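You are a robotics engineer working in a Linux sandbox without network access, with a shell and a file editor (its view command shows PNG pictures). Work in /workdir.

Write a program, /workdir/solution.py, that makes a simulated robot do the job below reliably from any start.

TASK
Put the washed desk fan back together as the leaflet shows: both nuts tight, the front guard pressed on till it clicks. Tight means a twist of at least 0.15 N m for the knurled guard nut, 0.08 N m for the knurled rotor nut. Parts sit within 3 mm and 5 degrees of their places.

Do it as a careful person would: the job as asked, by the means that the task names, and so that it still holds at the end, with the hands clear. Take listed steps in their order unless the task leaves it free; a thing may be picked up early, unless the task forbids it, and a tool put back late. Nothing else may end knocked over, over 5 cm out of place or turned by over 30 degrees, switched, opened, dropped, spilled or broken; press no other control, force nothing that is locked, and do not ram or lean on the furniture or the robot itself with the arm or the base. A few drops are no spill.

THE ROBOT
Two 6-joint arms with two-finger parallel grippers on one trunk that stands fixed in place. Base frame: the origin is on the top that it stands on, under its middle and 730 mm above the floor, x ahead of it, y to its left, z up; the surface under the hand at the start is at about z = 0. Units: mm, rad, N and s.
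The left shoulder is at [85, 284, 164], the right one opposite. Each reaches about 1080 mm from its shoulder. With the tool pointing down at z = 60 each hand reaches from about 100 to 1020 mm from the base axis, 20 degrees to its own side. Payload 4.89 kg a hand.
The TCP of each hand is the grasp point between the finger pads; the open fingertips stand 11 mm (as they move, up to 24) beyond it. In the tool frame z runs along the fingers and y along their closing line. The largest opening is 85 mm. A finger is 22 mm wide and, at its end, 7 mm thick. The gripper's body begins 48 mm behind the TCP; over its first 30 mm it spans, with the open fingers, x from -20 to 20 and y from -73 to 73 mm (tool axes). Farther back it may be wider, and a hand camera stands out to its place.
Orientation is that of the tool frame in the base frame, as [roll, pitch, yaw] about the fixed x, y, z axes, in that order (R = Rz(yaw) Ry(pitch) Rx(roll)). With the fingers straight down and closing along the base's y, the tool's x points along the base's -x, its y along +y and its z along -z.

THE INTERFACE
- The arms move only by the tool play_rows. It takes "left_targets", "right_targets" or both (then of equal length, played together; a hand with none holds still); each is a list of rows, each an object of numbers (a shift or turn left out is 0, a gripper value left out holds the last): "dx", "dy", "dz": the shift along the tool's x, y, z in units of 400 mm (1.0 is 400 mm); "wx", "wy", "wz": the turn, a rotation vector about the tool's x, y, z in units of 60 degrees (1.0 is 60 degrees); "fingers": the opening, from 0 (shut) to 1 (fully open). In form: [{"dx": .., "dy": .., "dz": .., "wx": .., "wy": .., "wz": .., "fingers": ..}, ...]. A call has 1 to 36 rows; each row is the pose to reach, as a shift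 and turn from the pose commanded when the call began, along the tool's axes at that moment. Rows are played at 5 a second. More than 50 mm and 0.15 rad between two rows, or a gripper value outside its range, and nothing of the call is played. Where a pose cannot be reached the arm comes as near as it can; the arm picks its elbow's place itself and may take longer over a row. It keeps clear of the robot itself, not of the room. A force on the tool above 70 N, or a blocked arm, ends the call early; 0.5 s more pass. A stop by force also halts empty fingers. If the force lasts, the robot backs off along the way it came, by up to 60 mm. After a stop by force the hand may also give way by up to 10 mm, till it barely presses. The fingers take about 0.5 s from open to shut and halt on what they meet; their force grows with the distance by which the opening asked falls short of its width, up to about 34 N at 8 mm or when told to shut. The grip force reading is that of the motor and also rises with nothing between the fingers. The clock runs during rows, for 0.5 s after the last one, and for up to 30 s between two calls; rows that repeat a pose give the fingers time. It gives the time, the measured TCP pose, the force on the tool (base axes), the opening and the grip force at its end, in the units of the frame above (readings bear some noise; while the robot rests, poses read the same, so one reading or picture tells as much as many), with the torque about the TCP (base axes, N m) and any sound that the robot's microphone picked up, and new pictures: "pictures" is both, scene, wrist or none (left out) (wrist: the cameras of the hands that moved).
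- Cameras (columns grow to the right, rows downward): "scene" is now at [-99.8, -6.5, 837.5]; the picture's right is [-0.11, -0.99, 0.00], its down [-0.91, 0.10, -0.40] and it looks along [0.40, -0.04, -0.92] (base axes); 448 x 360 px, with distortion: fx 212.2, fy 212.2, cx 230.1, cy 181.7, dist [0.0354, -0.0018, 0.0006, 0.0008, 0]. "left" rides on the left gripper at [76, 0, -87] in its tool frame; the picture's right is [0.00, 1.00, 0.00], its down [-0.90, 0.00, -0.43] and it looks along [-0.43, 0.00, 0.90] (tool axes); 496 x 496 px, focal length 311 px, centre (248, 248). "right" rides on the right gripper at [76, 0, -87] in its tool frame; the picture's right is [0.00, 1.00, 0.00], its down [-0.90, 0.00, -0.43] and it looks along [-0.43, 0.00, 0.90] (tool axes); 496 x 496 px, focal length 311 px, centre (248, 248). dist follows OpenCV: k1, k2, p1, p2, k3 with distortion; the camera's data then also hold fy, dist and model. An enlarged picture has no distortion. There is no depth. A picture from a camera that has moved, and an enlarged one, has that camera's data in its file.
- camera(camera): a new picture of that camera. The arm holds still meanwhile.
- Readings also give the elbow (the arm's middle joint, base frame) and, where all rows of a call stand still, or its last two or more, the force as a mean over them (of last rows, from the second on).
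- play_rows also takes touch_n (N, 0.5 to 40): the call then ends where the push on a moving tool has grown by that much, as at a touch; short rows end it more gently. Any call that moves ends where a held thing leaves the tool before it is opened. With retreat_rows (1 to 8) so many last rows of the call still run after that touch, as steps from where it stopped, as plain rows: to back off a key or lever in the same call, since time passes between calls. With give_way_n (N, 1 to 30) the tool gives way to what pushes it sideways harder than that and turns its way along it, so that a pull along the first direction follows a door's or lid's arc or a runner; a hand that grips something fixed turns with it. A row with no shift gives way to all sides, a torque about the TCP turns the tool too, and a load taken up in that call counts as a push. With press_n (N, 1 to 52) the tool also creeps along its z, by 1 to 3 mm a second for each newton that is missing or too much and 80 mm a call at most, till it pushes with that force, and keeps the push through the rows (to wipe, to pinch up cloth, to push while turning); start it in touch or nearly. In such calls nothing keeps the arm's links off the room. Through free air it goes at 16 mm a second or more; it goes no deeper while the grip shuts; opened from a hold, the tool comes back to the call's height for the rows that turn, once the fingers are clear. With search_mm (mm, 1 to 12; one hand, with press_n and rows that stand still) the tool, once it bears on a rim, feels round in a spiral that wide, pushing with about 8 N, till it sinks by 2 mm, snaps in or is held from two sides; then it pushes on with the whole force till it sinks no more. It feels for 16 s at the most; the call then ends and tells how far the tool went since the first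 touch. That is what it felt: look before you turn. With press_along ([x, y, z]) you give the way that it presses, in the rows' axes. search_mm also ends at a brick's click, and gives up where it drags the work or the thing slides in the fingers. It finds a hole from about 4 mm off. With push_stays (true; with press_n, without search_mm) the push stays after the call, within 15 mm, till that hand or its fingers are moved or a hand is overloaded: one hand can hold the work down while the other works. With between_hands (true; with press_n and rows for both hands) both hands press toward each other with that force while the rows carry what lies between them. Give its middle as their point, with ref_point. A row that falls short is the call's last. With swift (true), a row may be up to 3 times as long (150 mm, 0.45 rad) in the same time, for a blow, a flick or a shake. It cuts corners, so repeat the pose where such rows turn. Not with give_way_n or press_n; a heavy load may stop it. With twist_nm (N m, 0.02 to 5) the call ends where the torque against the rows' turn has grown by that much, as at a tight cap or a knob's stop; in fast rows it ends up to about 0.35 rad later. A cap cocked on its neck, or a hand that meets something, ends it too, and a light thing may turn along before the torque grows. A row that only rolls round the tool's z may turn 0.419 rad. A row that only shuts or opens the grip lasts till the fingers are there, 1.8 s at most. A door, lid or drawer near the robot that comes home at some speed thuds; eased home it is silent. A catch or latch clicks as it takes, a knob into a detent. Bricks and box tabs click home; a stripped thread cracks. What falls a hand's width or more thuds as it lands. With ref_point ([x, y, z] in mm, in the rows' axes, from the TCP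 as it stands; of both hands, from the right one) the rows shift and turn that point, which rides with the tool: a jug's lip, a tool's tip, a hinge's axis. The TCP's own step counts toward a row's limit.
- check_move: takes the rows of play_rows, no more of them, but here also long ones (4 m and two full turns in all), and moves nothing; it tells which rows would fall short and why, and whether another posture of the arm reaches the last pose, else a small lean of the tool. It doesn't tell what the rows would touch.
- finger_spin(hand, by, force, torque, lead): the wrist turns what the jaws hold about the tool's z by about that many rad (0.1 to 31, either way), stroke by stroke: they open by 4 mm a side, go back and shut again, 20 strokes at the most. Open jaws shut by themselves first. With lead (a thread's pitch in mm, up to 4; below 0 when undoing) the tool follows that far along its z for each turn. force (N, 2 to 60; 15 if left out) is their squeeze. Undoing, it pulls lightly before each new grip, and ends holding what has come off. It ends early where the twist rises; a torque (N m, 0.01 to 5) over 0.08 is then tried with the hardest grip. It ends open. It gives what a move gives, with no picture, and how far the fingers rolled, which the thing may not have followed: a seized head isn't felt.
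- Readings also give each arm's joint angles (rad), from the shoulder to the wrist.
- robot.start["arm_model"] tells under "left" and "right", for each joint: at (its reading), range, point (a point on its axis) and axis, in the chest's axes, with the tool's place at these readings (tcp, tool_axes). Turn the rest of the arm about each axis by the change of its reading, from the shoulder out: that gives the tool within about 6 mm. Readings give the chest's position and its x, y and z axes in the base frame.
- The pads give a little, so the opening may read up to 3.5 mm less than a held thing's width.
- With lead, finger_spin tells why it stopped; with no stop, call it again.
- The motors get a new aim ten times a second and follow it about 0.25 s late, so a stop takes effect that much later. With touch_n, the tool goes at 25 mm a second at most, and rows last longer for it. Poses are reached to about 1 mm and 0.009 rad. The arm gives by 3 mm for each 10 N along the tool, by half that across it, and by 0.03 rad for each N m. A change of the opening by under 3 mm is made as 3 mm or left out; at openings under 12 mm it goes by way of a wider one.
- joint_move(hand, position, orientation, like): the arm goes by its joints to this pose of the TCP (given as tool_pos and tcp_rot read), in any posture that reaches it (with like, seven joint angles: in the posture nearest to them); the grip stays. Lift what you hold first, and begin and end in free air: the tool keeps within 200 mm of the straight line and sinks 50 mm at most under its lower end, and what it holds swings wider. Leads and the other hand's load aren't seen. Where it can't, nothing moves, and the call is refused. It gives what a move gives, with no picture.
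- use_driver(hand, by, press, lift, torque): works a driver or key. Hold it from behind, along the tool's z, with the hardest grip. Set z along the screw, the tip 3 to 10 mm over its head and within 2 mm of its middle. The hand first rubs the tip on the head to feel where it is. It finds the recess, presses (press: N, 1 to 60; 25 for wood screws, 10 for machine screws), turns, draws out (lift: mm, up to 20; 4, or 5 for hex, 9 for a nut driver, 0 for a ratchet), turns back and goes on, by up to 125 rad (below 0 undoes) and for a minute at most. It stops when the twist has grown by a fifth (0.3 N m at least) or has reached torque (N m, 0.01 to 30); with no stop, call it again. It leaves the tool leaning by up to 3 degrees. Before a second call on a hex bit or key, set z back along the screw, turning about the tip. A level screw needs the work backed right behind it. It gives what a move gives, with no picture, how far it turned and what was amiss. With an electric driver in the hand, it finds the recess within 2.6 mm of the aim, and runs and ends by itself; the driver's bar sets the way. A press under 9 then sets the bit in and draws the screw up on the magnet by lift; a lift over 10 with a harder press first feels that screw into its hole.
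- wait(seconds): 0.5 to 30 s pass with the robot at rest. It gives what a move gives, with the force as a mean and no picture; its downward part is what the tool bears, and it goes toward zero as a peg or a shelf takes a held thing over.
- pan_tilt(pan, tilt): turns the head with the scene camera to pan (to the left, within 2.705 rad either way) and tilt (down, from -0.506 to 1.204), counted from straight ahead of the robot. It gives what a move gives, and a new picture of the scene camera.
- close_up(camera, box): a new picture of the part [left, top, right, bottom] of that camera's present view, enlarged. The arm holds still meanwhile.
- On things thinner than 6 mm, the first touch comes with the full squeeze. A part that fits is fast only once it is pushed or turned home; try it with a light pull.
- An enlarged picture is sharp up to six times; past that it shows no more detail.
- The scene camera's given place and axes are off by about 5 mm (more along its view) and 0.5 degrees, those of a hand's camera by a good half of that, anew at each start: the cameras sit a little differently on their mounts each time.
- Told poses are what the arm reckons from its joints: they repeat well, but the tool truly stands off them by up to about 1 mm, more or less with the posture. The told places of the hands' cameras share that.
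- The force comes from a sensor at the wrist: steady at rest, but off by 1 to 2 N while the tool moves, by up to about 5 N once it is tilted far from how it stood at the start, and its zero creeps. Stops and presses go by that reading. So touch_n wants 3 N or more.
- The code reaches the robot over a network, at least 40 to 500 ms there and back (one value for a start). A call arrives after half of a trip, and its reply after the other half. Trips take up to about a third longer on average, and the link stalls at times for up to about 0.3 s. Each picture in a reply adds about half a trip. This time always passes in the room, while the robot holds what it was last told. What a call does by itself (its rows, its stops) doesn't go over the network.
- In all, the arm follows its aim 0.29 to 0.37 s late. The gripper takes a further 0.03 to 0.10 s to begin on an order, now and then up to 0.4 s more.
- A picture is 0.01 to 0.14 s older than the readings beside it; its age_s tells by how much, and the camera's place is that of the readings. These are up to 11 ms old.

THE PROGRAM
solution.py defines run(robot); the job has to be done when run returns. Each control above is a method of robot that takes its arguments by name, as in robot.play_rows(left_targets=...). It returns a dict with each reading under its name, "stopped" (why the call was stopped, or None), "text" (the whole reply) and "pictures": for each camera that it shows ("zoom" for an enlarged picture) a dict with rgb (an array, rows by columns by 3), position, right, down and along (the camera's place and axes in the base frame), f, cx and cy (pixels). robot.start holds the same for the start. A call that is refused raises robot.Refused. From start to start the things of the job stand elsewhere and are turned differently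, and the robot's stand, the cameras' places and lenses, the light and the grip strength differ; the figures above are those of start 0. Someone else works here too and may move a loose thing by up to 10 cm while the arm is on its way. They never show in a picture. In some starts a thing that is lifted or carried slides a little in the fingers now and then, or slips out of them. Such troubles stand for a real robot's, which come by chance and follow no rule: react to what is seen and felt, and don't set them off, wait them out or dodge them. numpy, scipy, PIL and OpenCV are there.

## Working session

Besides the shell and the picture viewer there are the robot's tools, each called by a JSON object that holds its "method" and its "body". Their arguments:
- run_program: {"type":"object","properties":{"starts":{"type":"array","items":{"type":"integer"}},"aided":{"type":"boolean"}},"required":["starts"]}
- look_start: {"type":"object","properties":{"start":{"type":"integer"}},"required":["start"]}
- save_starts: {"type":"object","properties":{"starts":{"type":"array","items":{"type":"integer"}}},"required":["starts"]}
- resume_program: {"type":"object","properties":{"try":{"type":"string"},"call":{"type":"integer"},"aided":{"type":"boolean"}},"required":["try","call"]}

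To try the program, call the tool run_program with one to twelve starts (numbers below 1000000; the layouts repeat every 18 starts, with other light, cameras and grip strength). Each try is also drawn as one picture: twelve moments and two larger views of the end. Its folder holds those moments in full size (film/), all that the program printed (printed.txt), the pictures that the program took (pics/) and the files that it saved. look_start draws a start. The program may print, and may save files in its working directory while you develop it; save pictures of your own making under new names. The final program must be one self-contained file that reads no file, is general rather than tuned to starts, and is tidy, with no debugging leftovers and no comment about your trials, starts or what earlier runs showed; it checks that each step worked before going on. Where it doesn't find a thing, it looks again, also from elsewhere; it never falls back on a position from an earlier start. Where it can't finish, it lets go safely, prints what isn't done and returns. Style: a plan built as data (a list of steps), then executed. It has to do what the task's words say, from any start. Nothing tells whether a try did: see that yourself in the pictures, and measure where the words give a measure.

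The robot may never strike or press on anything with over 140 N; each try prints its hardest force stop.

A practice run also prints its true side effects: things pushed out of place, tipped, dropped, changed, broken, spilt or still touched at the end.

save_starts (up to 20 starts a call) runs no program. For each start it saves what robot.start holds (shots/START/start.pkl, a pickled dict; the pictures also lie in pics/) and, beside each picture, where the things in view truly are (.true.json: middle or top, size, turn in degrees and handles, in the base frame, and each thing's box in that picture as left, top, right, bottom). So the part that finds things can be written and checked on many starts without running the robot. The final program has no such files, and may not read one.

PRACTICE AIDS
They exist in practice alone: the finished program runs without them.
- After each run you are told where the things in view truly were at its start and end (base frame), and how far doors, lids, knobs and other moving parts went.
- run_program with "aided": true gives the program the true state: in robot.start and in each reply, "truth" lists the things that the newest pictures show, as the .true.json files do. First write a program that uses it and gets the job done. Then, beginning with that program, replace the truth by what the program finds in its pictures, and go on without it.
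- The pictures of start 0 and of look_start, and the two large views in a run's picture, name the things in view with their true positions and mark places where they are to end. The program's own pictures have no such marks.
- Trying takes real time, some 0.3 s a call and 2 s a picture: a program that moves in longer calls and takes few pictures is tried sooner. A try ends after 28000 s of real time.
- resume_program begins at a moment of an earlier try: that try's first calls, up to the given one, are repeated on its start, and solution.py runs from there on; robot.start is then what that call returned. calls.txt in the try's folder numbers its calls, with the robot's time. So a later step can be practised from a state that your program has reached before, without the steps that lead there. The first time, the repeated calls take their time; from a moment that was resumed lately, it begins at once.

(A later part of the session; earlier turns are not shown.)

```bash
cd /workdir; head -c 29000 dev/s5_job.py
```

```text
# --------------------------------------------------------------------------------------------
# The job.
# --------------------------------------------------------------------------------------------

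# Where the hands wait and look over the table from; the later rows are for looking again.
LOOKOUTS = [{"left": Pose(np.array([x, left, z]), tool_axes(0, lean)),
             "right": Pose(np.array([x, -right, z]), tool_axes(0, lean, unit(np.array([0, -0.2, 1]))))}
            for x, left, right, z, lean in ((370.0, 330, 350, 440, 0.25), (400.0, 160, 460, 400, 0.2),
                                            (370.0, 400, 200, 420, 0.25))]
# Stations round the fan: the hand's turn, and how far it stands aside and above the plain station.
ROUND = [(-1.5, 0, 0), (1.5, 0, 0)]
WIDE_ROUND = [(-2.0, 0, 0), (-1.0, 60, 0), (0.0, -60, 0), (1.0, 0, 90), (2.0, 0, 0)]
HIGH_ROUND = [(yaw, 0, 80) for yaw in (-2.2, -0.75, 0.75, 2.2)]
# Where a part passes from hand to hand, and the way that the right hand then points.
HANDOVER, HANDOVER_WAY = np.array([265.0, -175, 350]), unit(np.array([-0.36, 0.93, 0]))
LEANS = np.arange(-19, 21) * np.pi / 20
YAWS = np.arange(-12, 12) * np.pi / 12
CARRY_HEIGHT = 35
ON_THE_TABLE = 25  # a part that reaches down to this height lies on the table or on the stand's base
THREAD_LEAD = 1.25
TWIST_MARGIN = 2.2
SETBACKS = 12


class Job:
    def __init__(self, robot):
        self.link, self.room = Link(robot), Room()
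        self.arms = [Arm(self.link, self.room, name) for name in ("left", "right")]
        self.arms[0].other, self.arms[1].other = self.arms[::-1]
        self.fitted = []  # the parts that are done
        self.overview = []  # the latest Views from the lookouts
        self.homes = {}  # the spot on the table from which each part was last taken
        self.mislaid = []  # the parts that may have fallen, and so may lie anywhere and any way up

    @property
    def fan(self):
        """The middle of the stand's underside."""
        return self.room.places[STAND.name].foot

    @property
    def loose(self):
        return [part for part in PARTS.values() if part not in [STAND] + self.fitted]

    @property
    def top(self):
        return max(part.seat + part.height for part in [STAND] + self.fitted)

    def note_fan(self, foot):
        for part in [STAND] + self.fitted:
            self.room.places[part.name] = Place(foot + part.seat * UP, UP)

    # Looking.

    def go_and_look(self, lookouts):
        for arm in self.arms:
            if length(arm.pose.at - lookouts[arm.name].at) > 5 or arm.reading("opening") < FULL_OPENING - 5:
                with suppress(NoWay):
                    arm.travel([[lookouts[arm.name]]], FULL_OPENING)
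        return [arm.look(arm.pose.at * [1, 1, 0]) for arm in self.arms]

    def find_surroundings(self, views):
        """Finds the leaflet and the wall, which the arms have to keep clear of."""
        head = self.link.ask("pan_tilt", pan=0, tilt=1.15)["pictures"]["scene"]
        view, point = View(head, [], 900), np.array([400.0, 330, 50])
        middle, half = view.project(point), view.focal * 420 / dot(point - view.at, view.axes[2]) * np.array([1, 0.8])
        box = [int(max(value, 0)) for value in (*(middle - half), *(middle + half))]
        picture = self.link.ask("close_up", camera="scene", box=box)["pictures"]["zoom"]
        hidden = self.arms[0].hulls() + self.arms[1].hulls() + hulls_of(MAST)
        self.room.leaflet = find_leaflet(View(picture, hidden, 900), views)
        self.room.left_wall = find_left_wall(views[0], 500)

    def survey(self, step):
        """Finds the fan and the loose parts, looking from elsewhere if need be. Tells whether the step's part is seen."""
        wanted = step.part
        fan_seen, found = wanted in self.mislaid, {part.name: UNSEEN for part in self.loose}
        for lookouts in LOOKOUTS:
            self.overview = self.go_and_look(lookouts)
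            if self.room.leaflet is None:
                self.find_surroundings(self.overview)
            if self.room.leaflet is not None:
                for view in self.overview:
                    view.hide_leaflet(self.room.leaflet)
            fan_seen = self.find_fan(step, anywhere=not fan_seen) or fan_seen
            if not fan_seen:
                continue
            self.find_loose_parts(found)
            if found[wanted.name].support > SURE_SUPPORT:
                break
            if wanted in self.mislaid and lookouts is LOOKOUTS[0] and self.find_on_fan(wanted):
                return True
        if not fan_seen:
            raise Trouble("the stand is not found")
        return found[wanted.name].support > FAIR_SUPPORT

    def find_fan(self, step, anywhere):
        """Looks for the fan in the overview, first where it last stood. Tells whether it is seen."""
        fit = UNSEEN
        if STAND.name in self.room.places:
            fit = self.confirm(step.fan, find_on_table(self.overview, step.fan, self.fan, 12))
        if anywhere and fit.support <= FAIR_SUPPORT:
            fit = self.confirm(step.fan, find_on_table(self.overview, step.fan))
        if fit.support > FAIR_SUPPORT:
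            self.note_fan(fit.place.foot)
        return fit.support > FAIR_SUPPORT

    def find_loose_parts(self, found):
        """Looks in the overview for the parts on the table whose Fits in `found` are not yet sure."""
        fan = np.concatenate([skin(part, self.room.places[part.name]) for part in [STAND] + self.fitted])
        for view in self.overview:
            view.hide(fan[fan[:, 2] > 30])
        for part in self.loose:
            for axis in ways_up(part)[:2] if part in self.mislaid else [UP]:
                if found[part.name].support <= SURE_SUPPORT:
                    fit = self.confirm(part, find_on_table(self.overview, part, axis=axis))
                    found[part.name] = best_of([found[part.name], fit])
            if found[part.name].support > FAIR_SUPPORT:
                self.room.places[part.name] = found[part.name].place

    def confirm(self, part, fits):
        """Fits these again to enlarged pictures, till one is sure. Gives the best."""
        closer = []
        for place, _ in fits:
            for arm in [arm for arm, whole in zip(self.arms, self.overview) if whole.shows(part, place)]:
                views = arm.views_of(part, place)
                fit = self.refit(arm, views, part, place)
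                if part not in self.loose or has_colour(views, part, fit.place):
                    closer.append(fit)
            if best_of(closer).support > SURE_SUPPORT:
                break
        return best_of(closer)

    def refit(self, arm, views, part, place):
        """The Fit of a part close to that place. On the table, a mislaid one is also tried in other postures."""
        fit = find_near(views, part, place, NEARBY, np.eye(3) if part in NUTS else turn(lean_of(place.axis)))
        if part not in self.mislaid or lowest(part, place) > ON_THE_TABLE:
            return fit
        spot = spot_under(part, place)
        others = [find_near(views, part, guess, NEARBY) for guess in postures(part, spot)]
        if length(spot - self.fan) < STAND.radius + part.radius and best_of(others).support < SURE_SUPPORT:
            others.append(find_near(views, part, place, ANYHOW))
        if part is ROTOR:
            whole = arm.look(spot, 1.25 * part.radius)
            return min(others, key=lambda other: blade_mismatch(whole, other.place))
        return best_of(others) if best_of(others).support > fit.support + 0.08 else fit

    def find_on_fan(self, part):
        """Looks for a mislaid part on the fan. Tells whether it is there."""
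        arm = self.arms[int(self.fan[1] < 0)]
        views = self.look_round(arm, HIGH_ROUND, self.top, lambda: [arm.look(self.fan + 120 * UP, 105 + part.radius)])
        fits = find_fallen(views, part, self.fan)
        if fits:
            self.room.places[part.name] = fits[0].place
        return bool(fits)

    def look_round(self, arm, stations, top, look):
        """The Views that `look` gives from several sides of the fan, which reaches up to `top`."""
        views = []
        over = self.fan + (max(top, STAND.height) + 40) * UP
        middle = arm.roll_at(Pose(over, tool_axes(0)))
        for yaw, aside, rise in stations[::-1] if arm.roll_at(arm.pose) < 0 else stations:
            axes = tool_axes(middle + yaw)
            with suppress(NoWay):
                arm.travel([[Pose(over + way * aside * axes[:, 1] + (rise + more) * UP, axes)]
                            for more, way in product((0, 40), (1, -1))], FULL_OPENING)
                views += look()
        if len(views) < 2:
            raise Trouble(f"the {arm.name} hand cannot look at the fan")
        return views

    def views_round(self, arm, stations, part, place):
        return self.look_round(arm, stations, place.foot[2] + part.height, lambda: arm.views_of(part, place))

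    def learn_camera(self, arm):
        """Finds, from views of the bare stand, how the hand's camera truly sits."""
        views = self.views_round(arm, WIDE_ROUND, STAND, upright(self.fan))
        fit = fit_edges(views[::2], STAND.edges[:3], upright(self.fan), reach=12, mount=arm.mount)
        fit = fit_edges(views, STAND.edges, fit.place, reach=2.5, mount=arm.mount)
        if fit.support < 0.5:
            arm.mount[:] = 0
            raise Trouble("the stand is not where it was")
        self.note_fan(fit.place.foot)

    def measure_fan(self, arm, step):
        """Measures where the fan is, as this arm reckons places."""
        views = self.views_round(arm, ROUND, step.fan, upright(self.fan))
        fit = find_near(views, step.fan, upright(self.fan), NEARBY)
        if fit.support < LEAST_SUPPORT:
            raise Trouble("the fan is not where it was")
        self.note_fan(fit.place.foot)

    # Taking and setting down.

    def grasps(self, arm, part, place):
        """The ways to hold the part at that place, the handiest first: (cost, pose over it, pose on it)."""
        grip, heading = grip_of(part, place), np.arctan2(place.axis[1], place.axis[0])
        leans = [np.pi] if grip is UNDER_GRIPS.get(part.name) else [0] if grip.offset else LEANS
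        costs, poses = [], []
        for yaw, lean, side in product(YAWS, leans, [1, -1] if grip.offset else [0]):
            axes = tool_axes(heading + yaw, lean, place.axis)
            if axes[2, 2] < -0.7 or lean == 0:
                ahead = axes[:, 2] + np.cos(lean) * place.axis
                height = grip.low + FINGER_HALF_WIDTH * abs(np.sin(lean))
                tips = (place.foot + (height if np.cos(lean) > 0 else part.height - height) * place.axis
                        + 10 * ahead + side * grip.offset * axes[:, 1])
                poses.append(Pose(tips - fingertip(grip.width) * axes[:, 2], axes))
                costs.append(150 * abs(lean) + 2 * length(turn_between(arm.pose.axes, axes)))
        if not poses:
            return []
        overs = [backed_off(pose, grip.high - grip.low + 22) for pose in poses]
        rolls = arm.posture(*map(np.array, zip(*poses)))[1]
        room = np.minimum(arm.clearance(poses, grip.opening, [part.name]), arm.clearance(overs, grip.opening))
        room_over = arm.clearance([backed_off(pose, 25) for pose in overs], grip.opening)
        costs = (np.array(costs) + rolls ** 2 + np.maximum(35 - room_over, 0) + 600 * (room <= 3)
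                 + length(place.foot - arm.shoulder) / 20 + max(arm.side * place.foot[1] - 130, 0) * 2)
        return [(costs[k], overs[k], poses[k]) for k in np.argsort(costs) if room[k] > 1]

    def arm_for(self, part):
        options = [(grasps[0][0], k) for k, arm in enumerate(self.arms)
                   if (grasps := self.grasps(arm, part, self.room.places[part.name]))]
        if not options:
            raise Trouble(f"the {part.name} is out of reach")
        return self.arms[min(options)[1]]

    def look_again(self, arm, part):
        """Measures a loose part from close by. Tells how far it is from where it was thought to be."""
        before = self.room.places[part.name]
        fit = self.refit(arm, arm.views_of(part, before), part, before)
        if fit.support < LEAST_SUPPORT:
            for place, _ in find_on_table([arm.look(before.foot)], part, before.foot, 130)[:1]:
                fit = self.refit(arm, arm.views_of(part, place), part, place)
        if fit.support < LEAST_SUPPORT:
            if lowest(part, before) > ON_THE_TABLE:
                del self.room.places[part.name]
            raise Trouble(f"the {part.name} is no longer where it was")
        self.room.places[part.name] = fit.place
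        return length(fit.place.foot - before.foot) + 10 * angle_between(fit.place.axis, before.axis)

    def take_hold(self, arm, part):
        """Closes in on the part, following it if it is moved, and shuts the fingers on it."""
        for _ in range(6):
            place = self.room.places[part.name]
            grip, ways = grip_of(part, place), [way for _, *way in self.grasps(arm, part, place)]
            over, on = arm.travel(ways[:12] + ways[12:200:6], grip.opening)
            if self.look_again(arm, part) > 1.2:
                continue
            if not arm.slide(on, touch_n=TOUCH) and self.look_again(arm, part) < 2:
                break
            arm.slide(over)
        else:
            raise Trouble(f"the fingers do not get round the {part.name}")
        arm.settle(on, 0.6)
        arm.set_fingers(0)
        if not -4 < arm.reading("opening") - grip.width < 3:
            raise Trouble(f"the fingers did not shut on the {part.name}")
        arm.held, arm.in_hand = part._replace(grip=grip), into_tool(arm.pose, self.room.places.pop(part.name))

    def pick_up(self, arm, part):
        self.take_hold(arm, part)
        if lowest(part, arm.load) < ON_THE_TABLE:
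            self.homes[part.name] = spot_under(part, arm.load)
        self.lift(arm)
        arm.measure_load()
        self.link.sounds.clear()

    def lift(self, arm):
        """Lifts the load off the table and clear of the stand; or off the fan, gently, as it may be caught there."""
        height, away = lowest(arm.held, arm.load), spot_under(arm.held, arm.load) - self.fan
        if height < ON_THE_TABLE:
            overlap = max(STAND.radius + arm.held.radius - length(away), 0)
            arm.slide(shifted(backed_off(arm.pose, CARRY_HEIGHT), overlap * unit(away)))
        elif length(away) < BACK_GUARD.radius:
            if arm.slide(shifted(arm.pose, max(self.top + 15 - height, 0) * UP), touch_n=PULL):
                raise Trouble(f"the {arm.held.name} is caught on the fan")

    def fetch(self, arm, part):
        """Picks the part up square in the fingers; where it can't at once, sets it down better and takes it again."""
        for _ in range(5):
            self.pick_up(arm, part)
            if angle_between(arm.in_hand.axis, -UP) < 0.2:
                return
            if arm.held.grip is part.grip:
                self.put_down(arm)
            else:
                self.turn_over(arm, part)
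        raise Trouble(f"the {part.name} cannot be taken from above")

    def turn_over(self, arm, part):
        """Passes a part that is held from below to the other hand, which stands it on the table the right way up."""
        base = arm.in_hand.foot
        frames = [tool_axes(yaw, axis=-arm.side * HANDOVER_WAY) for yaw in YAWS]
        poses = [Pose(HANDOVER - axes @ base, axes) for axes in frames]
        arm.travel([[pose] for pose in sorted(poses, key=lambda pose: arm.roll_at(pose) ** 2 - pose.at[2] / 20)])
        arm.measure_load()
        self.room.places[part.name] = arm.load
        try:
            self.take_hold(arm.other, part)
            self.release(arm, arm.held, arm.load)
            self.make_room(arm.other)
        finally:
            self.room.places.pop(part.name, None)
        arm.other.measure_load()
        self.put_down(arm.other)
        self.make_room(arm)

    def set_aside(self, part):
        """Takes a part from the fan back to the table."""
        arm = self.arm_for(part)
        self.make_room(arm)
        self.pick_up(arm, part)
        self.put_down(arm)

    def make_room(self, arm):
        if length(arm.other.pose.at - LOOKOUTS[0][arm.other.name].at) > 5:
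            arm.other.travel([[LOOKOUTS[0][arm.other.name]]])

    def carry(self, arm, foot, height, without=()):
        """Brings the load to that height over the point, such that it can be lowered onto it and taken again."""
        ways = [[arm.bringing(foot * [1, 1, 0] + height * UP, yaw), arm.bringing(foot, yaw)] for yaw in YAWS]
        overs, ons = zip(*ways)
        rolls = arm.posture(*map(np.array, zip(*ons)))[1]
        room = arm.clearance(ons, without=without)
        costs = (2 * np.abs(rolls - arm.roll_at(arm.pose)) + rolls ** 2
                 + np.maximum(35 - arm.clearance([shifted(pose, 25 * UP) for pose in overs]), 0))
        for k in np.flatnonzero(room > 0):
            if (place := out_of_tool(ons[k], arm.in_hand)).axis[2] < 0.7:
                costs[k] += min((cost for cost, *_ in self.grasps(arm, arm.held, place)), default=1000)
        arm.travel([ways[k] for k in np.argsort(costs) if room[k] > 0])

    def free_spots(self, arm):
        """Bare places on the table where the load can stand and be taken straight from above, the best first."""
        part, spots = arm.held, grid(np.arange(160, 420, 20), np.arange(-500, 501, 20), [0])
        gaps = np.minimum(self.room.gap(spots + 20 * UP), self.room.gap(spots + 130 * UP))
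        disc = np.concatenate([r * spokes(UP, 12) for r in np.linspace(10, part.radius + 35, 4)])
        clutter = mismatch(self.overview, [(look, disc, 0) for look in ("wires", "blue", "red")], spots, np.eye(3))
        overs = [Pose(spot + (part.grip.high + 65) * UP, tool_axes(yaw)) for spot, yaw in product(spots, YAWS[::8])]
        room_over = arm.clearance(overs).reshape(len(spots), -1).max(axis=1)
        costs = (length(spots - arm.pose.at * [1, 1, 0]) + 600 * clutter + 6 * np.maximum(150 - gaps, 0)
                 + 20 * np.clip(15 - room_over, 0, 40) + 2 * np.maximum(arm.side * spots[:, 1] - 100, 0))
        usable = (gaps > part.radius + 15) & (length(spots - arm.shoulder * [1, 1, 0]) > 280)
        return spread_out(spots[usable][np.argsort(costs[usable])], 50, 8) + [self.homes[part.name]]

    def put_down(self, arm):
        """Stands the load on the first free spot that it can be brought to."""
        part = arm.held
        for spot in self.free_spots(arm):
            try:
                self.carry(arm, spot, CARRY_HEIGHT)
            except NoWay:
                continue
            arm.measure_load()
            if not arm.slide(arm.bringing(spot + 8 * UP), touch_n=TOUCH):
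                arm.play(arm.straight(arm.bringing(spot - 1.5 * UP), 2), touch_n=TOUCH)
            arm.set_fingers(arm.reading("opening") + 4)
            return self.release(arm, part, lying(part, spot_under(part, arm.load), arm.load.axis))
        raise Trouble(f"there is no room to put the {part.name} down")

    def release(self, arm, part, place):
        arm.held, self.room.places[part.name] = None, place
        arm.set_fingers(part.grip.opening)
        arm.slide(backed_off(arm.pose, part.grip.high - part.grip.low + 22))

    # Fitting.

    def is_on_guide(self, part, place, highest):
        """Whether the part is level, on the fan's axis, and between its seat and that height."""
        foot = place.foot - self.fan
        return part.seat - 2 < foot[2] < highest and length(foot[:2]) < 4 and place.axis[2] > np.cos(0.07)

    def put_on(self, arm, part):
        """Brings the load over the fan, lines it up and lowers it till it rests there."""
        self.carry(arm, self.fan + part.rest * UP, self.top + 22, [other.name for other in [STAND] + self.fitted])
        for _ in range(2):
            arm.measure_load()
            if arm.load.foot[2] > part.entry + 12:
                arm.slide(arm.bringing(self.fan + arm.load.foot[2] * UP))
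                arm.slide(arm.bringing(self.fan + (part.entry + 6) * UP), touch_n=TOUCH)
                arm.measure_load()
            arm.settle(arm.bringing(self.fan + (part.entry + 4) * UP))
            if self.lower(arm, part):
                return True
            if arm.slide(shifted(arm.pose, (part.entry + 8 - arm.load.foot[2]) * UP), touch_n=PULL):
                break
        return False

    def lower(self, arm, part):
        """Lowers the load on its guide; where it catches, presses lightly, then feels round. Tells whether it rests."""
        for help_it in ({}, {"press_n": 9}, {"press_n": 9, "search_mm": 4}):
            if help_it:
                arm.press(**help_it)
            depth = max(arm.load.foot[2] - part.rest + 3, 1)
            arm.play(arm.straight(shifted(arm.pose, -depth * UP), 2), touch_n=TOUCH)
            arm.measure_load()
            if self.is_on_guide(part, arm.load, part.rest + 1.5):
                return True
        return False

    def screw_down(self, arm, step):
        """Runs the nut down its thread a turn at a time, then tightens it."""
        part, at = step.part, arm.load.foot
        self.room.places[part.name], arm.held = arm.load, None
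        arm.set_fingers(part.grip.opening)
        above = part.grip.low + fingertip(part.grip.width) + 0.5
        first, pushes = min(at[2] + 1, self.fan[2] + part.rest), [12, 24]
        for turns in range(9):
            z = max(first - (turns - 1) * THREAD_LEAD, self.fan[2] + part.seat) + above
            arm.stand_straight(np.array([*at[:2], z]))
            snug = self.link.ask("finger_spin", hand=arm.name, by=2 * np.pi, force=15, torque=0.08,
                                 lead=THREAD_LEAD)["stopped"]
            at = arm.pose.at
            if snug and pushes:
                arm.stand_straight(np.array([*at[:2], z - 0.5]))
                if self.tighten(arm, part, step.twist, pushes.pop(0)):
                    self.note_fan(np.array([*arm.pose.at[:2], self.fan[2]]))
                    return self.release(arm, part, Place(self.fan + part.seat * UP, UP))
        raise Trouble(f"the {part.name} does not get tight")

    @staticmethod
    def tighten(arm, part, twist, push):
        """Turns the nut slowly till the wrist has twice felt well over the twist. Tells whether it did.

        The hand bears down meanwhile, so that the stand does not turn along.
        """
        arm.set_fingers(0)
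        first, felt = arm.pose.axes, 0
        while felt < 2 and (left := 0.55 - turn_between(first, arm.pose.axes)[2]) > 0.1:
            at, axes = arm.pose
            angles = [0, 0, 0, *np.arange(0.02, min(left, 0.4), 0.02)]
            felt += arm.play([Pose(at, turn(-angle * UP) @ axes) for angle in angles],
                             press_n=push, twist_nm=TWIST_MARGIN * twist)
        arm.set_fingers(part.grip.opening)
        return felt > 0

    def press_home(self, arm, step):
        """Presses the guard on till it clicks."""
        for push in (22, 32, 42):
            arm.press(press_n=push)
            if self.link.sounds.count("snap"):
                break
        if not self.link.sounds.count("snap"):
            raise Trouble(f"the {step.part.name} does not click")
        self.release(arm, step.part, arm.load)

    def leave(self, arm, step):
        self.release(arm, step.part, arm.load)

    def check(self, arm, step):
        """Looks whether the part sits at its place."""
        seat = Place(self.fan + step.part.seat * UP, UP)
        fit = find_near(self.views_round(arm, ROUND, step.part, seat), step.part, seat, ON_FAN)
        self.room.places[step.part.name] = fit.place
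        off = fit.place.foot - seat.foot
        if (fit.support < LEAST_SUPPORT or length(off[:2]) > 5 or abs(off[2]) > 2.2
                or angle_between(fit.place.axis, UP) > 0.07):
            raise Trouble(f"the {step.part.name} does not sit at its place")

    def attempt(self, step):
        """Fits the step's part, from wherever it is seen to be."""
        part = step.part
        place = self.survey(step) and self.room.places[part.name]
        guided = place and self.is_on_guide(part, place, part.entry + 2)
        if part is ROTOR_NUT and part in self.mislaid and not guided and (not place or 90 < place.foot[2] < 145):
            return self.reach_under_rotor(part)
        if not place:
            raise Trouble(f"the {part.name} is not found")
        for other in self.loose:
            lies = self.room.places.get(other.name)
            if lies and lowest(other, lies) > ON_THE_TABLE and not (guided and other is part):
                self.set_aside(other)
        arm = self.arm_for(part)
        if not self.fitted and not arm.other.mount.any():
            self.learn_camera(arm.other)
        self.make_room(arm)
        if guided:
            self.take_hold(arm, part)
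            rests = self.lower(arm, part)
        else:
            if not self.fitted and not arm.mount.any():
                self.learn_camera(arm)
            else:
                self.measure_fan(arm, step)
            self.fetch(arm, part)
            rests = self.put_on(arm, part)
        if not rests:
            raise Trouble(f"the {part.name} does not go on")
        step.fasten(self, arm, step)
        self.check(arm, step)
        self.fitted.append(part)

    def reach_under_rotor(self, part):
        """Takes the rotor off again, to get at a part that has fallen in among the blades."""
        self.fitted.remove(ROTOR)
        self.set_aside(ROTOR)
        self.find_on_fan(part)

    def let_go(self):
        """Puts down whatever is held, and takes the hands up and clear."""
        for arm in sorted(self.arms, key=lambda arm: bool(arm.held)):
            if arm.held and arm.reading("opening") > 0.4 * arm.held.grip.width:
                with suppress(Trouble):
                    self.lift(arm)
                    self.put_down(arm)
            arm.held = None
            with suppress(Trouble):
                if arm.pose.at[2] < 390:
                    arm.set_fingers(min(arm.reading("opening") + 15, FULL_OPENING))
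                    arm.slide(backed_off(arm.pose, 50))
            for _ in range(2):
                with suppress(Trouble):
                    arm.travel([[lookouts[arm.name]] for lookouts in LOOKOUTS])
                    break
                with suppress(Trouble):
                    arm.back_out()

    def follow(self, plan):
        """Takes the first step that isn't done, again and again, till all are done or too much has gone wrong."""
        for _ in range(len(plan) + SETBACKS):
            if len(self.fitted) == len(plan):
                break
            step = plan[len(self.fitted)]
            try:
                self.attempt(step)
            except Trouble as trouble:
                print(f"{step.part.name}: {trouble}")
                self.mislaid = [part for part in PARTS.values() if part.name in self.homes]
                self.let_go()
        self.let_go()


def raised(things, part):
    """Edges or patches of a part, told from the stand's underside once the part is on the fan."""
    return [thing._replace(z=thing.z + part.seat) for thing in things]


def fan_showing(edges):
    """The fan with its back guard on, known by that guard's rim and by these further edges."""
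    return STAND._replace(edges=edges + raised(BACK_GUARD.edges[:2], BACK_GUARD),
                          patches=raised([Patch("wires", 75, 24, 1), Patch("wires", 104, 24, 0)], BACK_GUARD))


# "fan" is how the fan looks before the step; "twist" is the least that makes a nut tight.
Step = namedtuple("Step", "part fan fasten twist", defaults=(Job.leave, None))
PLAN = [
    Step(BACK_GUARD, STAND),
    Step(GUARD_NUT, fan_showing(STAND.edges[3:]), Job.screw_down, twist=0.15),
    Step(ROTOR, fan_showing(STAND.edges[5:] + raised(GUARD_NUT.edges[:2], GUARD_NUT))),
    Step(ROTOR_NUT, fan_showing(STAND.edges[7:] + raised(ROTOR.edges[:3], ROTOR)), Job.screw_down, twist=0.08),
    Step(FRONT_GUARD, fan_showing(raised(ROTOR_NUT.edges, ROTOR_NUT)), Job.press_home),
]


def run(robot):
    job = Job(robot)
    job.follow(PLAN)
    missing = [step.part.name for step in PLAN if step.part not in job.fitted]
    print("Not done: " + ", ".join(missing) if missing else "The fan is together.")
```

```bash
cd /workdir; tail -c +29001 dev/s5_job.py
```

```text
(no output)
```

```bash
cd /workdir; cat dev/wrap.py dev/drop.py dev/m2.py dev/m3.py dev/res.py mk.sh t.sh; ls dev; ls; ./t.sh 035 72 200 | tail -60
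```

```text
# ---- DEV ----
import pickle, time, traceback, functools
np.set_printoptions(precision=1,suppress=True,linewidth=200)
TN={'desk fan stand':'stand','white back guard':'back guard','knurled guard nut':'guard nut','fan rotor':'rotor','knurled rotor nut':'rotor nut','blue front guard':'front guard'}
LOG=open('trace.txt','w'); DEPTH=[0]; REC=[None]
def say(*a):
    r=REC[0]; print(f'[{len(r.log)} t{r.clock:.0f}]'+' '*DEPTH[0],*a,file=LOG,flush=True)
class Rec:
    def __init__(s,robot):
        s.r=robot; s.start=robot.start; s.Refused=robot.Refused; s.log=[]; s.T={}; s.tag=None; s.clock=0; s.note(robot.start)
    def note(s,r):
        s.clock=r.get('clock',s.clock)
        for t in r.get('truth',[]):
            if t['name'] in TN: s.T[TN[t['name']]]=t
    def __getattr__(s,name):
        def f(**k):
            try: r=getattr(s.r,name)(**k)
            except s.Refused as e: s.log.append((len(s.log)+1,name,dict(k,tag=s.tag),{})); say('REFUSED',name,e); raise
            s.note(r); s.log.append((len(s.log)+1,name,dict(k,tag=s.tag),r))
            if r.get('heard'): say('HEARD',r['heard'])
            if name=='finger_spin': h=k['hand']; say('spin',r.get('fingers rolled'),r['stopped'],np.array(r[h+'_tool_pos']),np.array(r[h+'_tcp_rot'])*57.3)
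            elif r.get('stopped'): h='left' if 'left_targets' in k else 'right'; say('stop',r['stopped'][:70],np.array(r[h+'_tool_pos']),r[h+'_force'],'yaw',round(r[h+'_tcp_rot'][2]*57.3,1))
            if name=='check_move' and 'fall short' in r['text']: say('short',[l for l in r['text'].split('\n') if 'short' in l][0][:170])
            return r
        return f
    def true(s,n):
        t=s.T.get(n)
        if not t: return ''
        p=np.array(t['centre'][:2]+[t['foot_top_z'][0] if t['tilt']<12 else t['centre'][2]],float)
        if n=='rotor': a=np.radians(t['yaw']); p[:2]+=-6.7*np.array([np.cos(a),np.sin(a)])
        return f"T{p} tilt {t['tilt']} yaw {t['yaw']}"
def fmt(v):
    if isinstance(v,Fit): return f'{fmt(v.place)} s{v.support:.2f}'
    if isinstance(v,Place): return f'{v.foot} {np.degrees(angle_between(v.axis,UP)):.1f}deg'
    if isinstance(v,Pose): return f'{v.at} lean {np.degrees(angle_between(v.axes[:,2],-UP)):.0f} yaw {np.degrees(np.arctan2(-v.axes[0,1],v.axes[1,1])):.0f}'
    if isinstance(v,Part) or isinstance(v,Arm): return v.name
    if isinstance(v,Step): return v.part.name
    if isinstance(v,(float,np.floating)): return f'{v:.2f}'
    if isinstance(v,(np.ndarray,int,bool,np.bool_,str)) or v is None: return str(v)
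    if isinstance(v,list) and v and isinstance(v[0],Pose): return fmt(v[0])
    return '.'
def traced(owner,name,enter=True,after=None):
    raw=owner[name] if isinstance(owner,dict) else owner.__dict__[name]; static=isinstance(raw,staticmethod); f=raw.__func__ if static else raw
    @functools.wraps(f)
    def g(*a,**k):
        args=' '.join(x for x in map(fmt,a) if x!='.'); old=REC[0].tag
        if enter: say('>',name,args); REC[0].tag=name+' '+args
        DEPTH[0]+=1; t0=time.process_time()
        try: r=f(*a,**k)
        except Trouble as e: DEPTH[0]-=1; say('!',name,e); raise
        finally: REC[0].tag=old
        DEPTH[0]-=1
        if after: say('<',name,after(r,*a),f'cpu{time.process_time()-t0:.1f}' if time.process_time()-t0>2 else '')
        return r
    if isinstance(owner,dict): owner[name]=g
    else: setattr(owner,name,staticmethod(g) if static else g)
G=globals()
_fn=find_near; QUIET=[0]
def find_near(v,p,*a):
    r=_fn(v,p,*a)
    if not QUIET[0]: say('< find_near',f'{p.name} {fmt(r)} d{misfit_of(v,p,r):.2f} {REC[0].true(p.name)}')
    return r
_bo=best_of
def best_of(fits):
    if isinstance(fits,list): return _bo(fits)
    QUIET[0]=1; fits=sorted(fits,key=lambda f:-f.support); QUIET[0]=0
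    if not fits: return UNSEEN
    other=[f for f in fits if angle_between(f.place.axis,fits[0].place.axis)>0.6]
    LAST[0]=f'(next {other[0].support:.2f} {np.degrees(angle_between(other[0].place.axis,UP)):.0f}deg)' if other else ''
    return fits[0]
LAST=['']
traced(Job,'refit',False,lambda r,j,arm,v,p,*a:f'{p.name} {fmt(r)} {LAST[0]} d{misfit_of(v,p,r):.2f} {REC[0].true(p.name)}')
traced(G,'find_fallen',False,lambda r,v,p,*a:f'{p.name} '+' | '.join(f'{fmt(x)} d{misfit_of(v,p,x):.2f}' for x in r)+f' {REC[0].true(p.name)}')
traced(G,'blade_mismatch',False,lambda r,v,p:f'{fmt(p)} {r:.2f}')
_det=Arm.detours
def detours(s,*a):
    for x in _det(s,*a): say('detour',len(x)); yield x
Arm.detours=detours
STATES=[]; _att=Job.attempt
def attempt(j,step):
    STATES.append(dict(call=len(REC[0].log)+OFFSET[0],step=step.part.name,places={n:tuple(p) for n,p in j.room.places.items()},leaflet=j.room.leaflet and tuple(j.room.leaflet),wall=j.room.left_wall,fitted=[p.name for p in j.fitted],mislaid=[p.name for p in j.mislaid],homes=dict(j.homes),mounts=[a.mount.copy() for a in j.arms],sounds=list(j.link.sounds),
       readings={k:v for k,v in j.link.readings.items() if k not in('pictures','truth','text')}))
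    pickle.dump(STATES,open('states.pkl','wb')); say('STATE',len(STATES)-1)
    return _att(j,step)
Job.attempt=attempt; OFFSET=[0]
traced(Arm,'press'); traced(Arm,'back_out')
traced(Arm,'travel',False,lambda r,a,*_:f'{a.name} {fmt(r)}')
#traced(Arm,'twist',False,lambda r,a,*_:f'{r:.2f} F{a.reading("force")} yaw {a.reading("tcp_rot")[2]}')
traced(Arm,'measure_load',False,lambda r,a:f'in hand {a.in_hand.foot} {a.in_hand.axis[:2]*57.3} open {a.reading("opening")}')
traced(Job,'measure_fan')
traced(Job,'learn_camera',True,lambda r,j,a:f'{j.fan} mount {a.mount*[1,1,1,1e3,1e3,1e3]} {REC[0].true("stand")}')
if 'peek' in Job.__dict__: traced(Job,'peek',False,lambda r,j,*a:f'{r.place.foot-j.fan} s{r.support:.2f}')
traced(Job,'find_surroundings',False,lambda r,j,v:f'{j.room.leaflet and j.room.leaflet.at} wall {j.room.left_wall}')
for n in [n for n in ('attempt','survey','take_hold','put_down','put_on','screw_down','tighten','press_home','check','let_go','release','carry','find_on_fan','set_aside','reach_under_rotor','lift','lower','turn_over') if n in Job.__dict__]: traced(Job,n)
PLAN[:]=[s._replace(fasten=getattr(Job,s.fasten.__name__)) for s in PLAN]
_run=run
def run(robot):
    REC[0]=rec=Rec(robot)
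    try: _run(rec)
    except Exception: traceback.print_exc(file=LOG); print(traceback.format_exc()[-600:])
    finally:
        LOG.flush(); print('sim time',rec.clock,'calls',len(rec.log))
        for x in rec.log:
            for p in x[3].get('pictures',{}).values(): p['rgb']=cv2.imencode('.jpg',np.asarray(p['rgb']),[1,95])[1]
        pickle.dump(rec.log,open('log.pkl','wb'))

# forced drops, to practise the recovery
DROPPED=set(); ARMED=[None]; RND=[None]
_put=Job.put_on; _play=Arm.play
def put_on(j,arm,part):
    if RND[0] is None: RND[0]=np.random.default_rng(int(np.asarray(j.link.robot.start['pictures']['scene']['rgb']).sum()) if 'scene' in j.link.robot.start.get('pictures',{}) else 0)
    ARMED[0]=j if part.name not in DROPPED and part.name in MODES else None
    try: return _put(j,arm,part)
    finally: ARMED[0]=None
def play(arm,poses,opening=None,**o):
    j=ARMED[0]
    if j is None or len(poses)<5: return _play(arm,poses,opening,**o)
    ARMED[0]=None; part=arm.held; DROPPED.add(part.name); R=RND[0]; mode=R.choice(MODES[part.name])
    feet=np.array([out_of_tool(p,arm.in_hand).foot for p in poses]); d=length((feet-j.fan)[:,:2])
    if mode=='tumble':
        at,ax=arm.pose; ok=[g for s in (-1,1) for g in [Pose(at+R.uniform(40,70)*UP,ax@turn([0,s*R.uniform(.6,.85),0]))] if arm.clearance(arm.straight(g)).min()>3]; ok and _play(arm,arm.straight(ok[0])); poses=[arm.pose]*3; k=0
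    else:
        want=R.uniform(0,100 if part.radius<30 else 120); k=int(np.argmax((d<=want)&(feet[:,2]>150))) if mode=='over' else R.integers(2,len(poses)-1)
        if mode=='over' and R.uniform()<.2: poses=poses+[poses[-1]]*3; k=len(poses)-3
        k=max(k-1,0)
    if k>12: _play(arm,poses[:k-10]); poses=poses[k-10:]; k=10
    poses=(poses+[poses[-1]]*3)[:k+2]; rows=arm.rows(poses)
    for r in rows[arm.name+'_targets'][k:]: r['fingers']=min(part.grip.opening+10,85)/85
    arm.link.ask('play_rows',**rows); say('DROP',mode,part.name,arm.load.foot-j.fan); arm.link.ask('wait',seconds=1.5); arm.held=None
    if part is BACK_GUARD or part is FRONT_GUARD: arm.slide(backed_off(arm.pose,30))
    raise Trouble('forced drop '+mode)
Job.put_on=put_on; Arm.play=play
MODES={'guard nut':['over','over','tumble'],'rotor nut':['over','over','tumble']}
MODES={'back guard':['over'],'rotor':['over'],'front guard':['over']}
import sys,pickle,os
d='/workdir/runs/'+sys.argv[1]; S=pickle.load(open(d+'/states.pkl','rb'))[int(sys.argv[2])]
open('/workdir/dev/state.py','w').write(f"""
STATE=pickle.loads({pickle.dumps(S)!r}); OFFSET[0]=STATE['call']; _init=Job.__init__
def init(j,robot):
    S=STATE; robot.start=dict(S['readings'],**robot.start); _init(j,robot)
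    j.room.places={{n:Place(*p) for n,p in S['places'].items()}}; j.room.leaflet=S['leaflet'] and Pose(*S['leaflet']); j.room.left_wall=S['wall']
    j.fitted=[PARTS[n] for n in S['fitted']]; j.mislaid=[PARTS[n] for n in S['mislaid']]; j.homes=S['homes']; j.link.sounds=S['sounds']
    for a,m in zip(j.arms,S['mounts']): a.mount[:]=m
Job.__init__=init
""")
os.system('/workdir/b.sh dev/wrap.py dev/state.py '+' '.join(sys.argv[3:])); print('resume',sys.argv[1],'call',S['call'],S['step'])
#!/bin/bash
cd /workdir; cat "$@" > solution.py; python3 -m py_compile solution.py
#!/bin/bash
# t.sh run start : trace without survey noise
cd /workdir; awk '/> survey/{s=1} /> (learn_camera|measure_fan|take_hold|let_go|set_aside|reach)|! /{s=0} !(s&&/find_near|refit|travel/)' runs/$1_start$2/trace.txt | grep -v '< travel' | sed 's/stopped in row [0-9]* ([a-z]* hand): the force on the tool changed by as much/TOUCH/; s/  */ /g' | cut -c1-${3:-170}
ba.py
drop.py
dry.py
dry2.py
e1.py
e10.py
e11.py
e12.py
e13.py
e14.py
e15.py
e16.py
e2.py
e20.py
e21.py
e3.py
e4.py
e5.py
e6.py
e7.py
e8.py
e9.py
ed.py
flip.pkl
geo.py
gn.pkl
kin.py
layouts.pkl
lib0.py
m1.py
m2.py
m3.py
mt.py
off.py
rec.py
res.py
s1_base.py
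s2_parts.py
s3_sight.py
s4_arm.py
s5_job.py
st87.py
start.py
state.py
stats.py
t30.py
t31.py
t32.py
t33.py
t34.py
t35.py
t36.py
t37.py
t38.py
t39.py
t40.py
t41.py
t42.py
t43.py
t44.py
t45.py
t46.py
t47.py
t48.py
t49.py
t50.py
t51.py
t52.py
t53.py
t54.py
t55.py
t56.py
t57.py
t58.py
t59.py
t60.py
t61.py
t62.py
t63.py
t64.py
t65.py
t66.py
tsurvey.py
vis0.py
wrap.py
x1.py
x2.py
__pycache__
b.sh
bak
dev
m.sh
mk.sh
mont.py
p.sh
pics
runs
shots
solution.py
start0
t.sh
tab.py
[362 t703] < find_near rotor [ 271.5 -367.9 -0. ] 0.0deg s0.80 d0.54 T[ 271.3 -367.8 0. ] tilt 0 yaw -161.0
[362 t703] < refit rotor [ 271.5 -367.9 -0. ] 0.0deg s0.80 d0.54 T[ 271.3 -367.8 0. ] tilt 0 yaw -161.0 
[364 t707] < find_near rotor [ 271.5 -368. -0. ] 0.0deg s0.88 d0.54 T[ 271.3 -367.8 0. ] tilt 0 yaw -161.0
[364 t707] < refit rotor [ 271.5 -368. -0. ] 0.0deg s0.88 d0.54 T[ 271.3 -367.8 0. ] tilt 0 yaw -161.0 
[366 t712] > lift right
[368 t713] < find_near rotor [ 275.9 -370. 34.9] 0.8deg s0.88 d0.53 T[ 276.3 -369.8 34. ] tilt 0 yaw -161.0
[368 t713] < measure_load in hand [-4.9 -0.1 42.1] [8.8 0.4] open 34.9 
[368 t713] > put_on right rotor
[368 t713] > carry right [321.8 63.5 127. ] 187
[371 t722] DROP over rotor [ -0.3 -0.3 187.3]
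[372 t725] ! travel forced drop over
[372 t725] ! carry forced drop over
[372 t725] ! put_on forced drop over
[372 t725] ! attempt forced drop over
[372 t725] > let_go 
[379 t735] > attempt rotor
[379 t735] STATE 6
[379 t735] > survey rotor
[391 t735] > find_on_fan rotor
[404 t768] < find_fallen rotor T[344.8 54.7 152. ] tilt 50 yaw -97.0 cpu2.4
[433 t804] > measure_fan right rotor
[442 t816] < find_near stand [321.9 63.6 -0. ] 0.0deg s0.58 d0.66 T[322. 64. 0.] tilt 0 yaw 120.0
[442 t816] > take_hold right rotor
[447 t828] < find_near rotor [ 602.1 -337.4 0. ] 0.0deg s0.44 d0.61 T[348.1 59.6 151. ] tilt 50 yaw -82.0
[447 t828] < refit rotor [ 602.1 -337.4 0. ] 0.0deg s0.44 d0.61 T[348.1 59.6 151. ] tilt 50 yaw -82.0 
[450 t831] < find_near rotor [ 601.8 -337.5 0. ] 0.0deg s0.43 d0.61 T[348.1 59.6 151. ] tilt 50 yaw -82.0
[450 t831] < refit rotor [ 601.8 -337.5 0. ] 0.0deg s0.43 d0.61 T[348.1 59.6 151. ] tilt 50 yaw -82.0 
[452 t835] < find_near rotor [ 599.7 -337. 0. ] 0.0deg s0.44 d0.61 T[348.1 59.6 151. ] tilt 50 yaw -82.0
[452 t835] < refit rotor [ 599.7 -337. 0. ] 0.0deg s0.44 d0.61 T[348.1 59.6 151. ] tilt 50 yaw -82.0 
[456 t840] < find_near rotor [ 600.3 -337.5 0. ] 0.0deg s0.44 d0.62 T[348.1 59.6 151. ] tilt 50 yaw -82.0
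[456 t840] < refit rotor [ 600.3 -337.5 0. ] 0.0deg s0.44 d0.62 T[348.1 59.6 151. ] tilt 50 yaw -82.0 
[458 t843] < find_near rotor [ 599.3 -337. 0. ] 0.0deg s0.44 d0.57 T[348.1 59.6 151. ] tilt 50 yaw -82.0
[458 t843] < refit rotor [ 599.3 -337. 0. ] 0.0deg s0.44 d0.57 T[348.1 59.6 151. ] tilt 50 yaw -82.0 
[460 t847] ! take_hold the fingers did not shut on the rotor
[460 t847] ! attempt the fingers did not shut on the rotor
[460 t847] > let_go 
[467 t857] > attempt rotor
[467 t857] STATE 7
[467 t857] > survey rotor
[480 t857] > find_on_fan rotor
[493 t890] < find_fallen rotor T[348.1 59.6 151. ] tilt 50 yaw -82.0 cpu2.3
[520 t916] ! attempt the rotor is out of reach
[520 t916] > let_go 
[524 t928] > attempt rotor
[524 t928] STATE 8
[524 t928] > survey rotor
[536 t928] > find_on_fan rotor
[549 t961] < find_fallen rotor [338.6 63.4 145.9] 47.5deg s0.55 d0.32 T[348.1 59.6 151. ] tilt 50 yaw -82.0 cpu2.2
[549 t961] > set_aside rotor
[549 t961] > take_hold left rotor
[553 t971] < find_near rotor [338.9 62.3 145.9] 47.5deg s0.81 d0.59 T[348.1 59.6 151. ] tilt 50 yaw -82.0
[553 t971] < refit rotor [338.9 62.3 145.9] 47.5deg s0.81 d0.59 T[348.1 59.6 151. ] tilt 50 yaw -82.0 
[556 t973] < find_near rotor [338.6 62.2 145.9] 47.5deg s0.81 d0.56 T[348.1 59.6 151. ] tilt 50 yaw -82.0
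[556 t973] < refit rotor [338.6 62.2 145.9] 47.5deg s0.81 d0.56 T[348.1 59.6 151. ] tilt 50 yaw -82.0 
[558 t976] < find_near rotor [338.7 62.6 145.9] 47.5deg s0.80 d0.53 T[348.1 59.6 151. ] tilt 50 yaw -82.0
[558 t976] < refit rotor [338.7 62.6 145.9] 47.5deg s0.80 d0.53 T[348.1 59.6 151. ] tilt 50 yaw -82.0 
[560 t981] > lift left
[562 t986] < find_near rotor [337.8 63.1 231.4] 48.7deg s0.87 d0.49 T[348.1 59.6 237. ] tilt 50 yaw -82.0
[562 t986] < measure_load in hand [ 4.8 0.6 42.6] [-8.8 -0.6] open 35.6 
[562 t986] > put_down left
```

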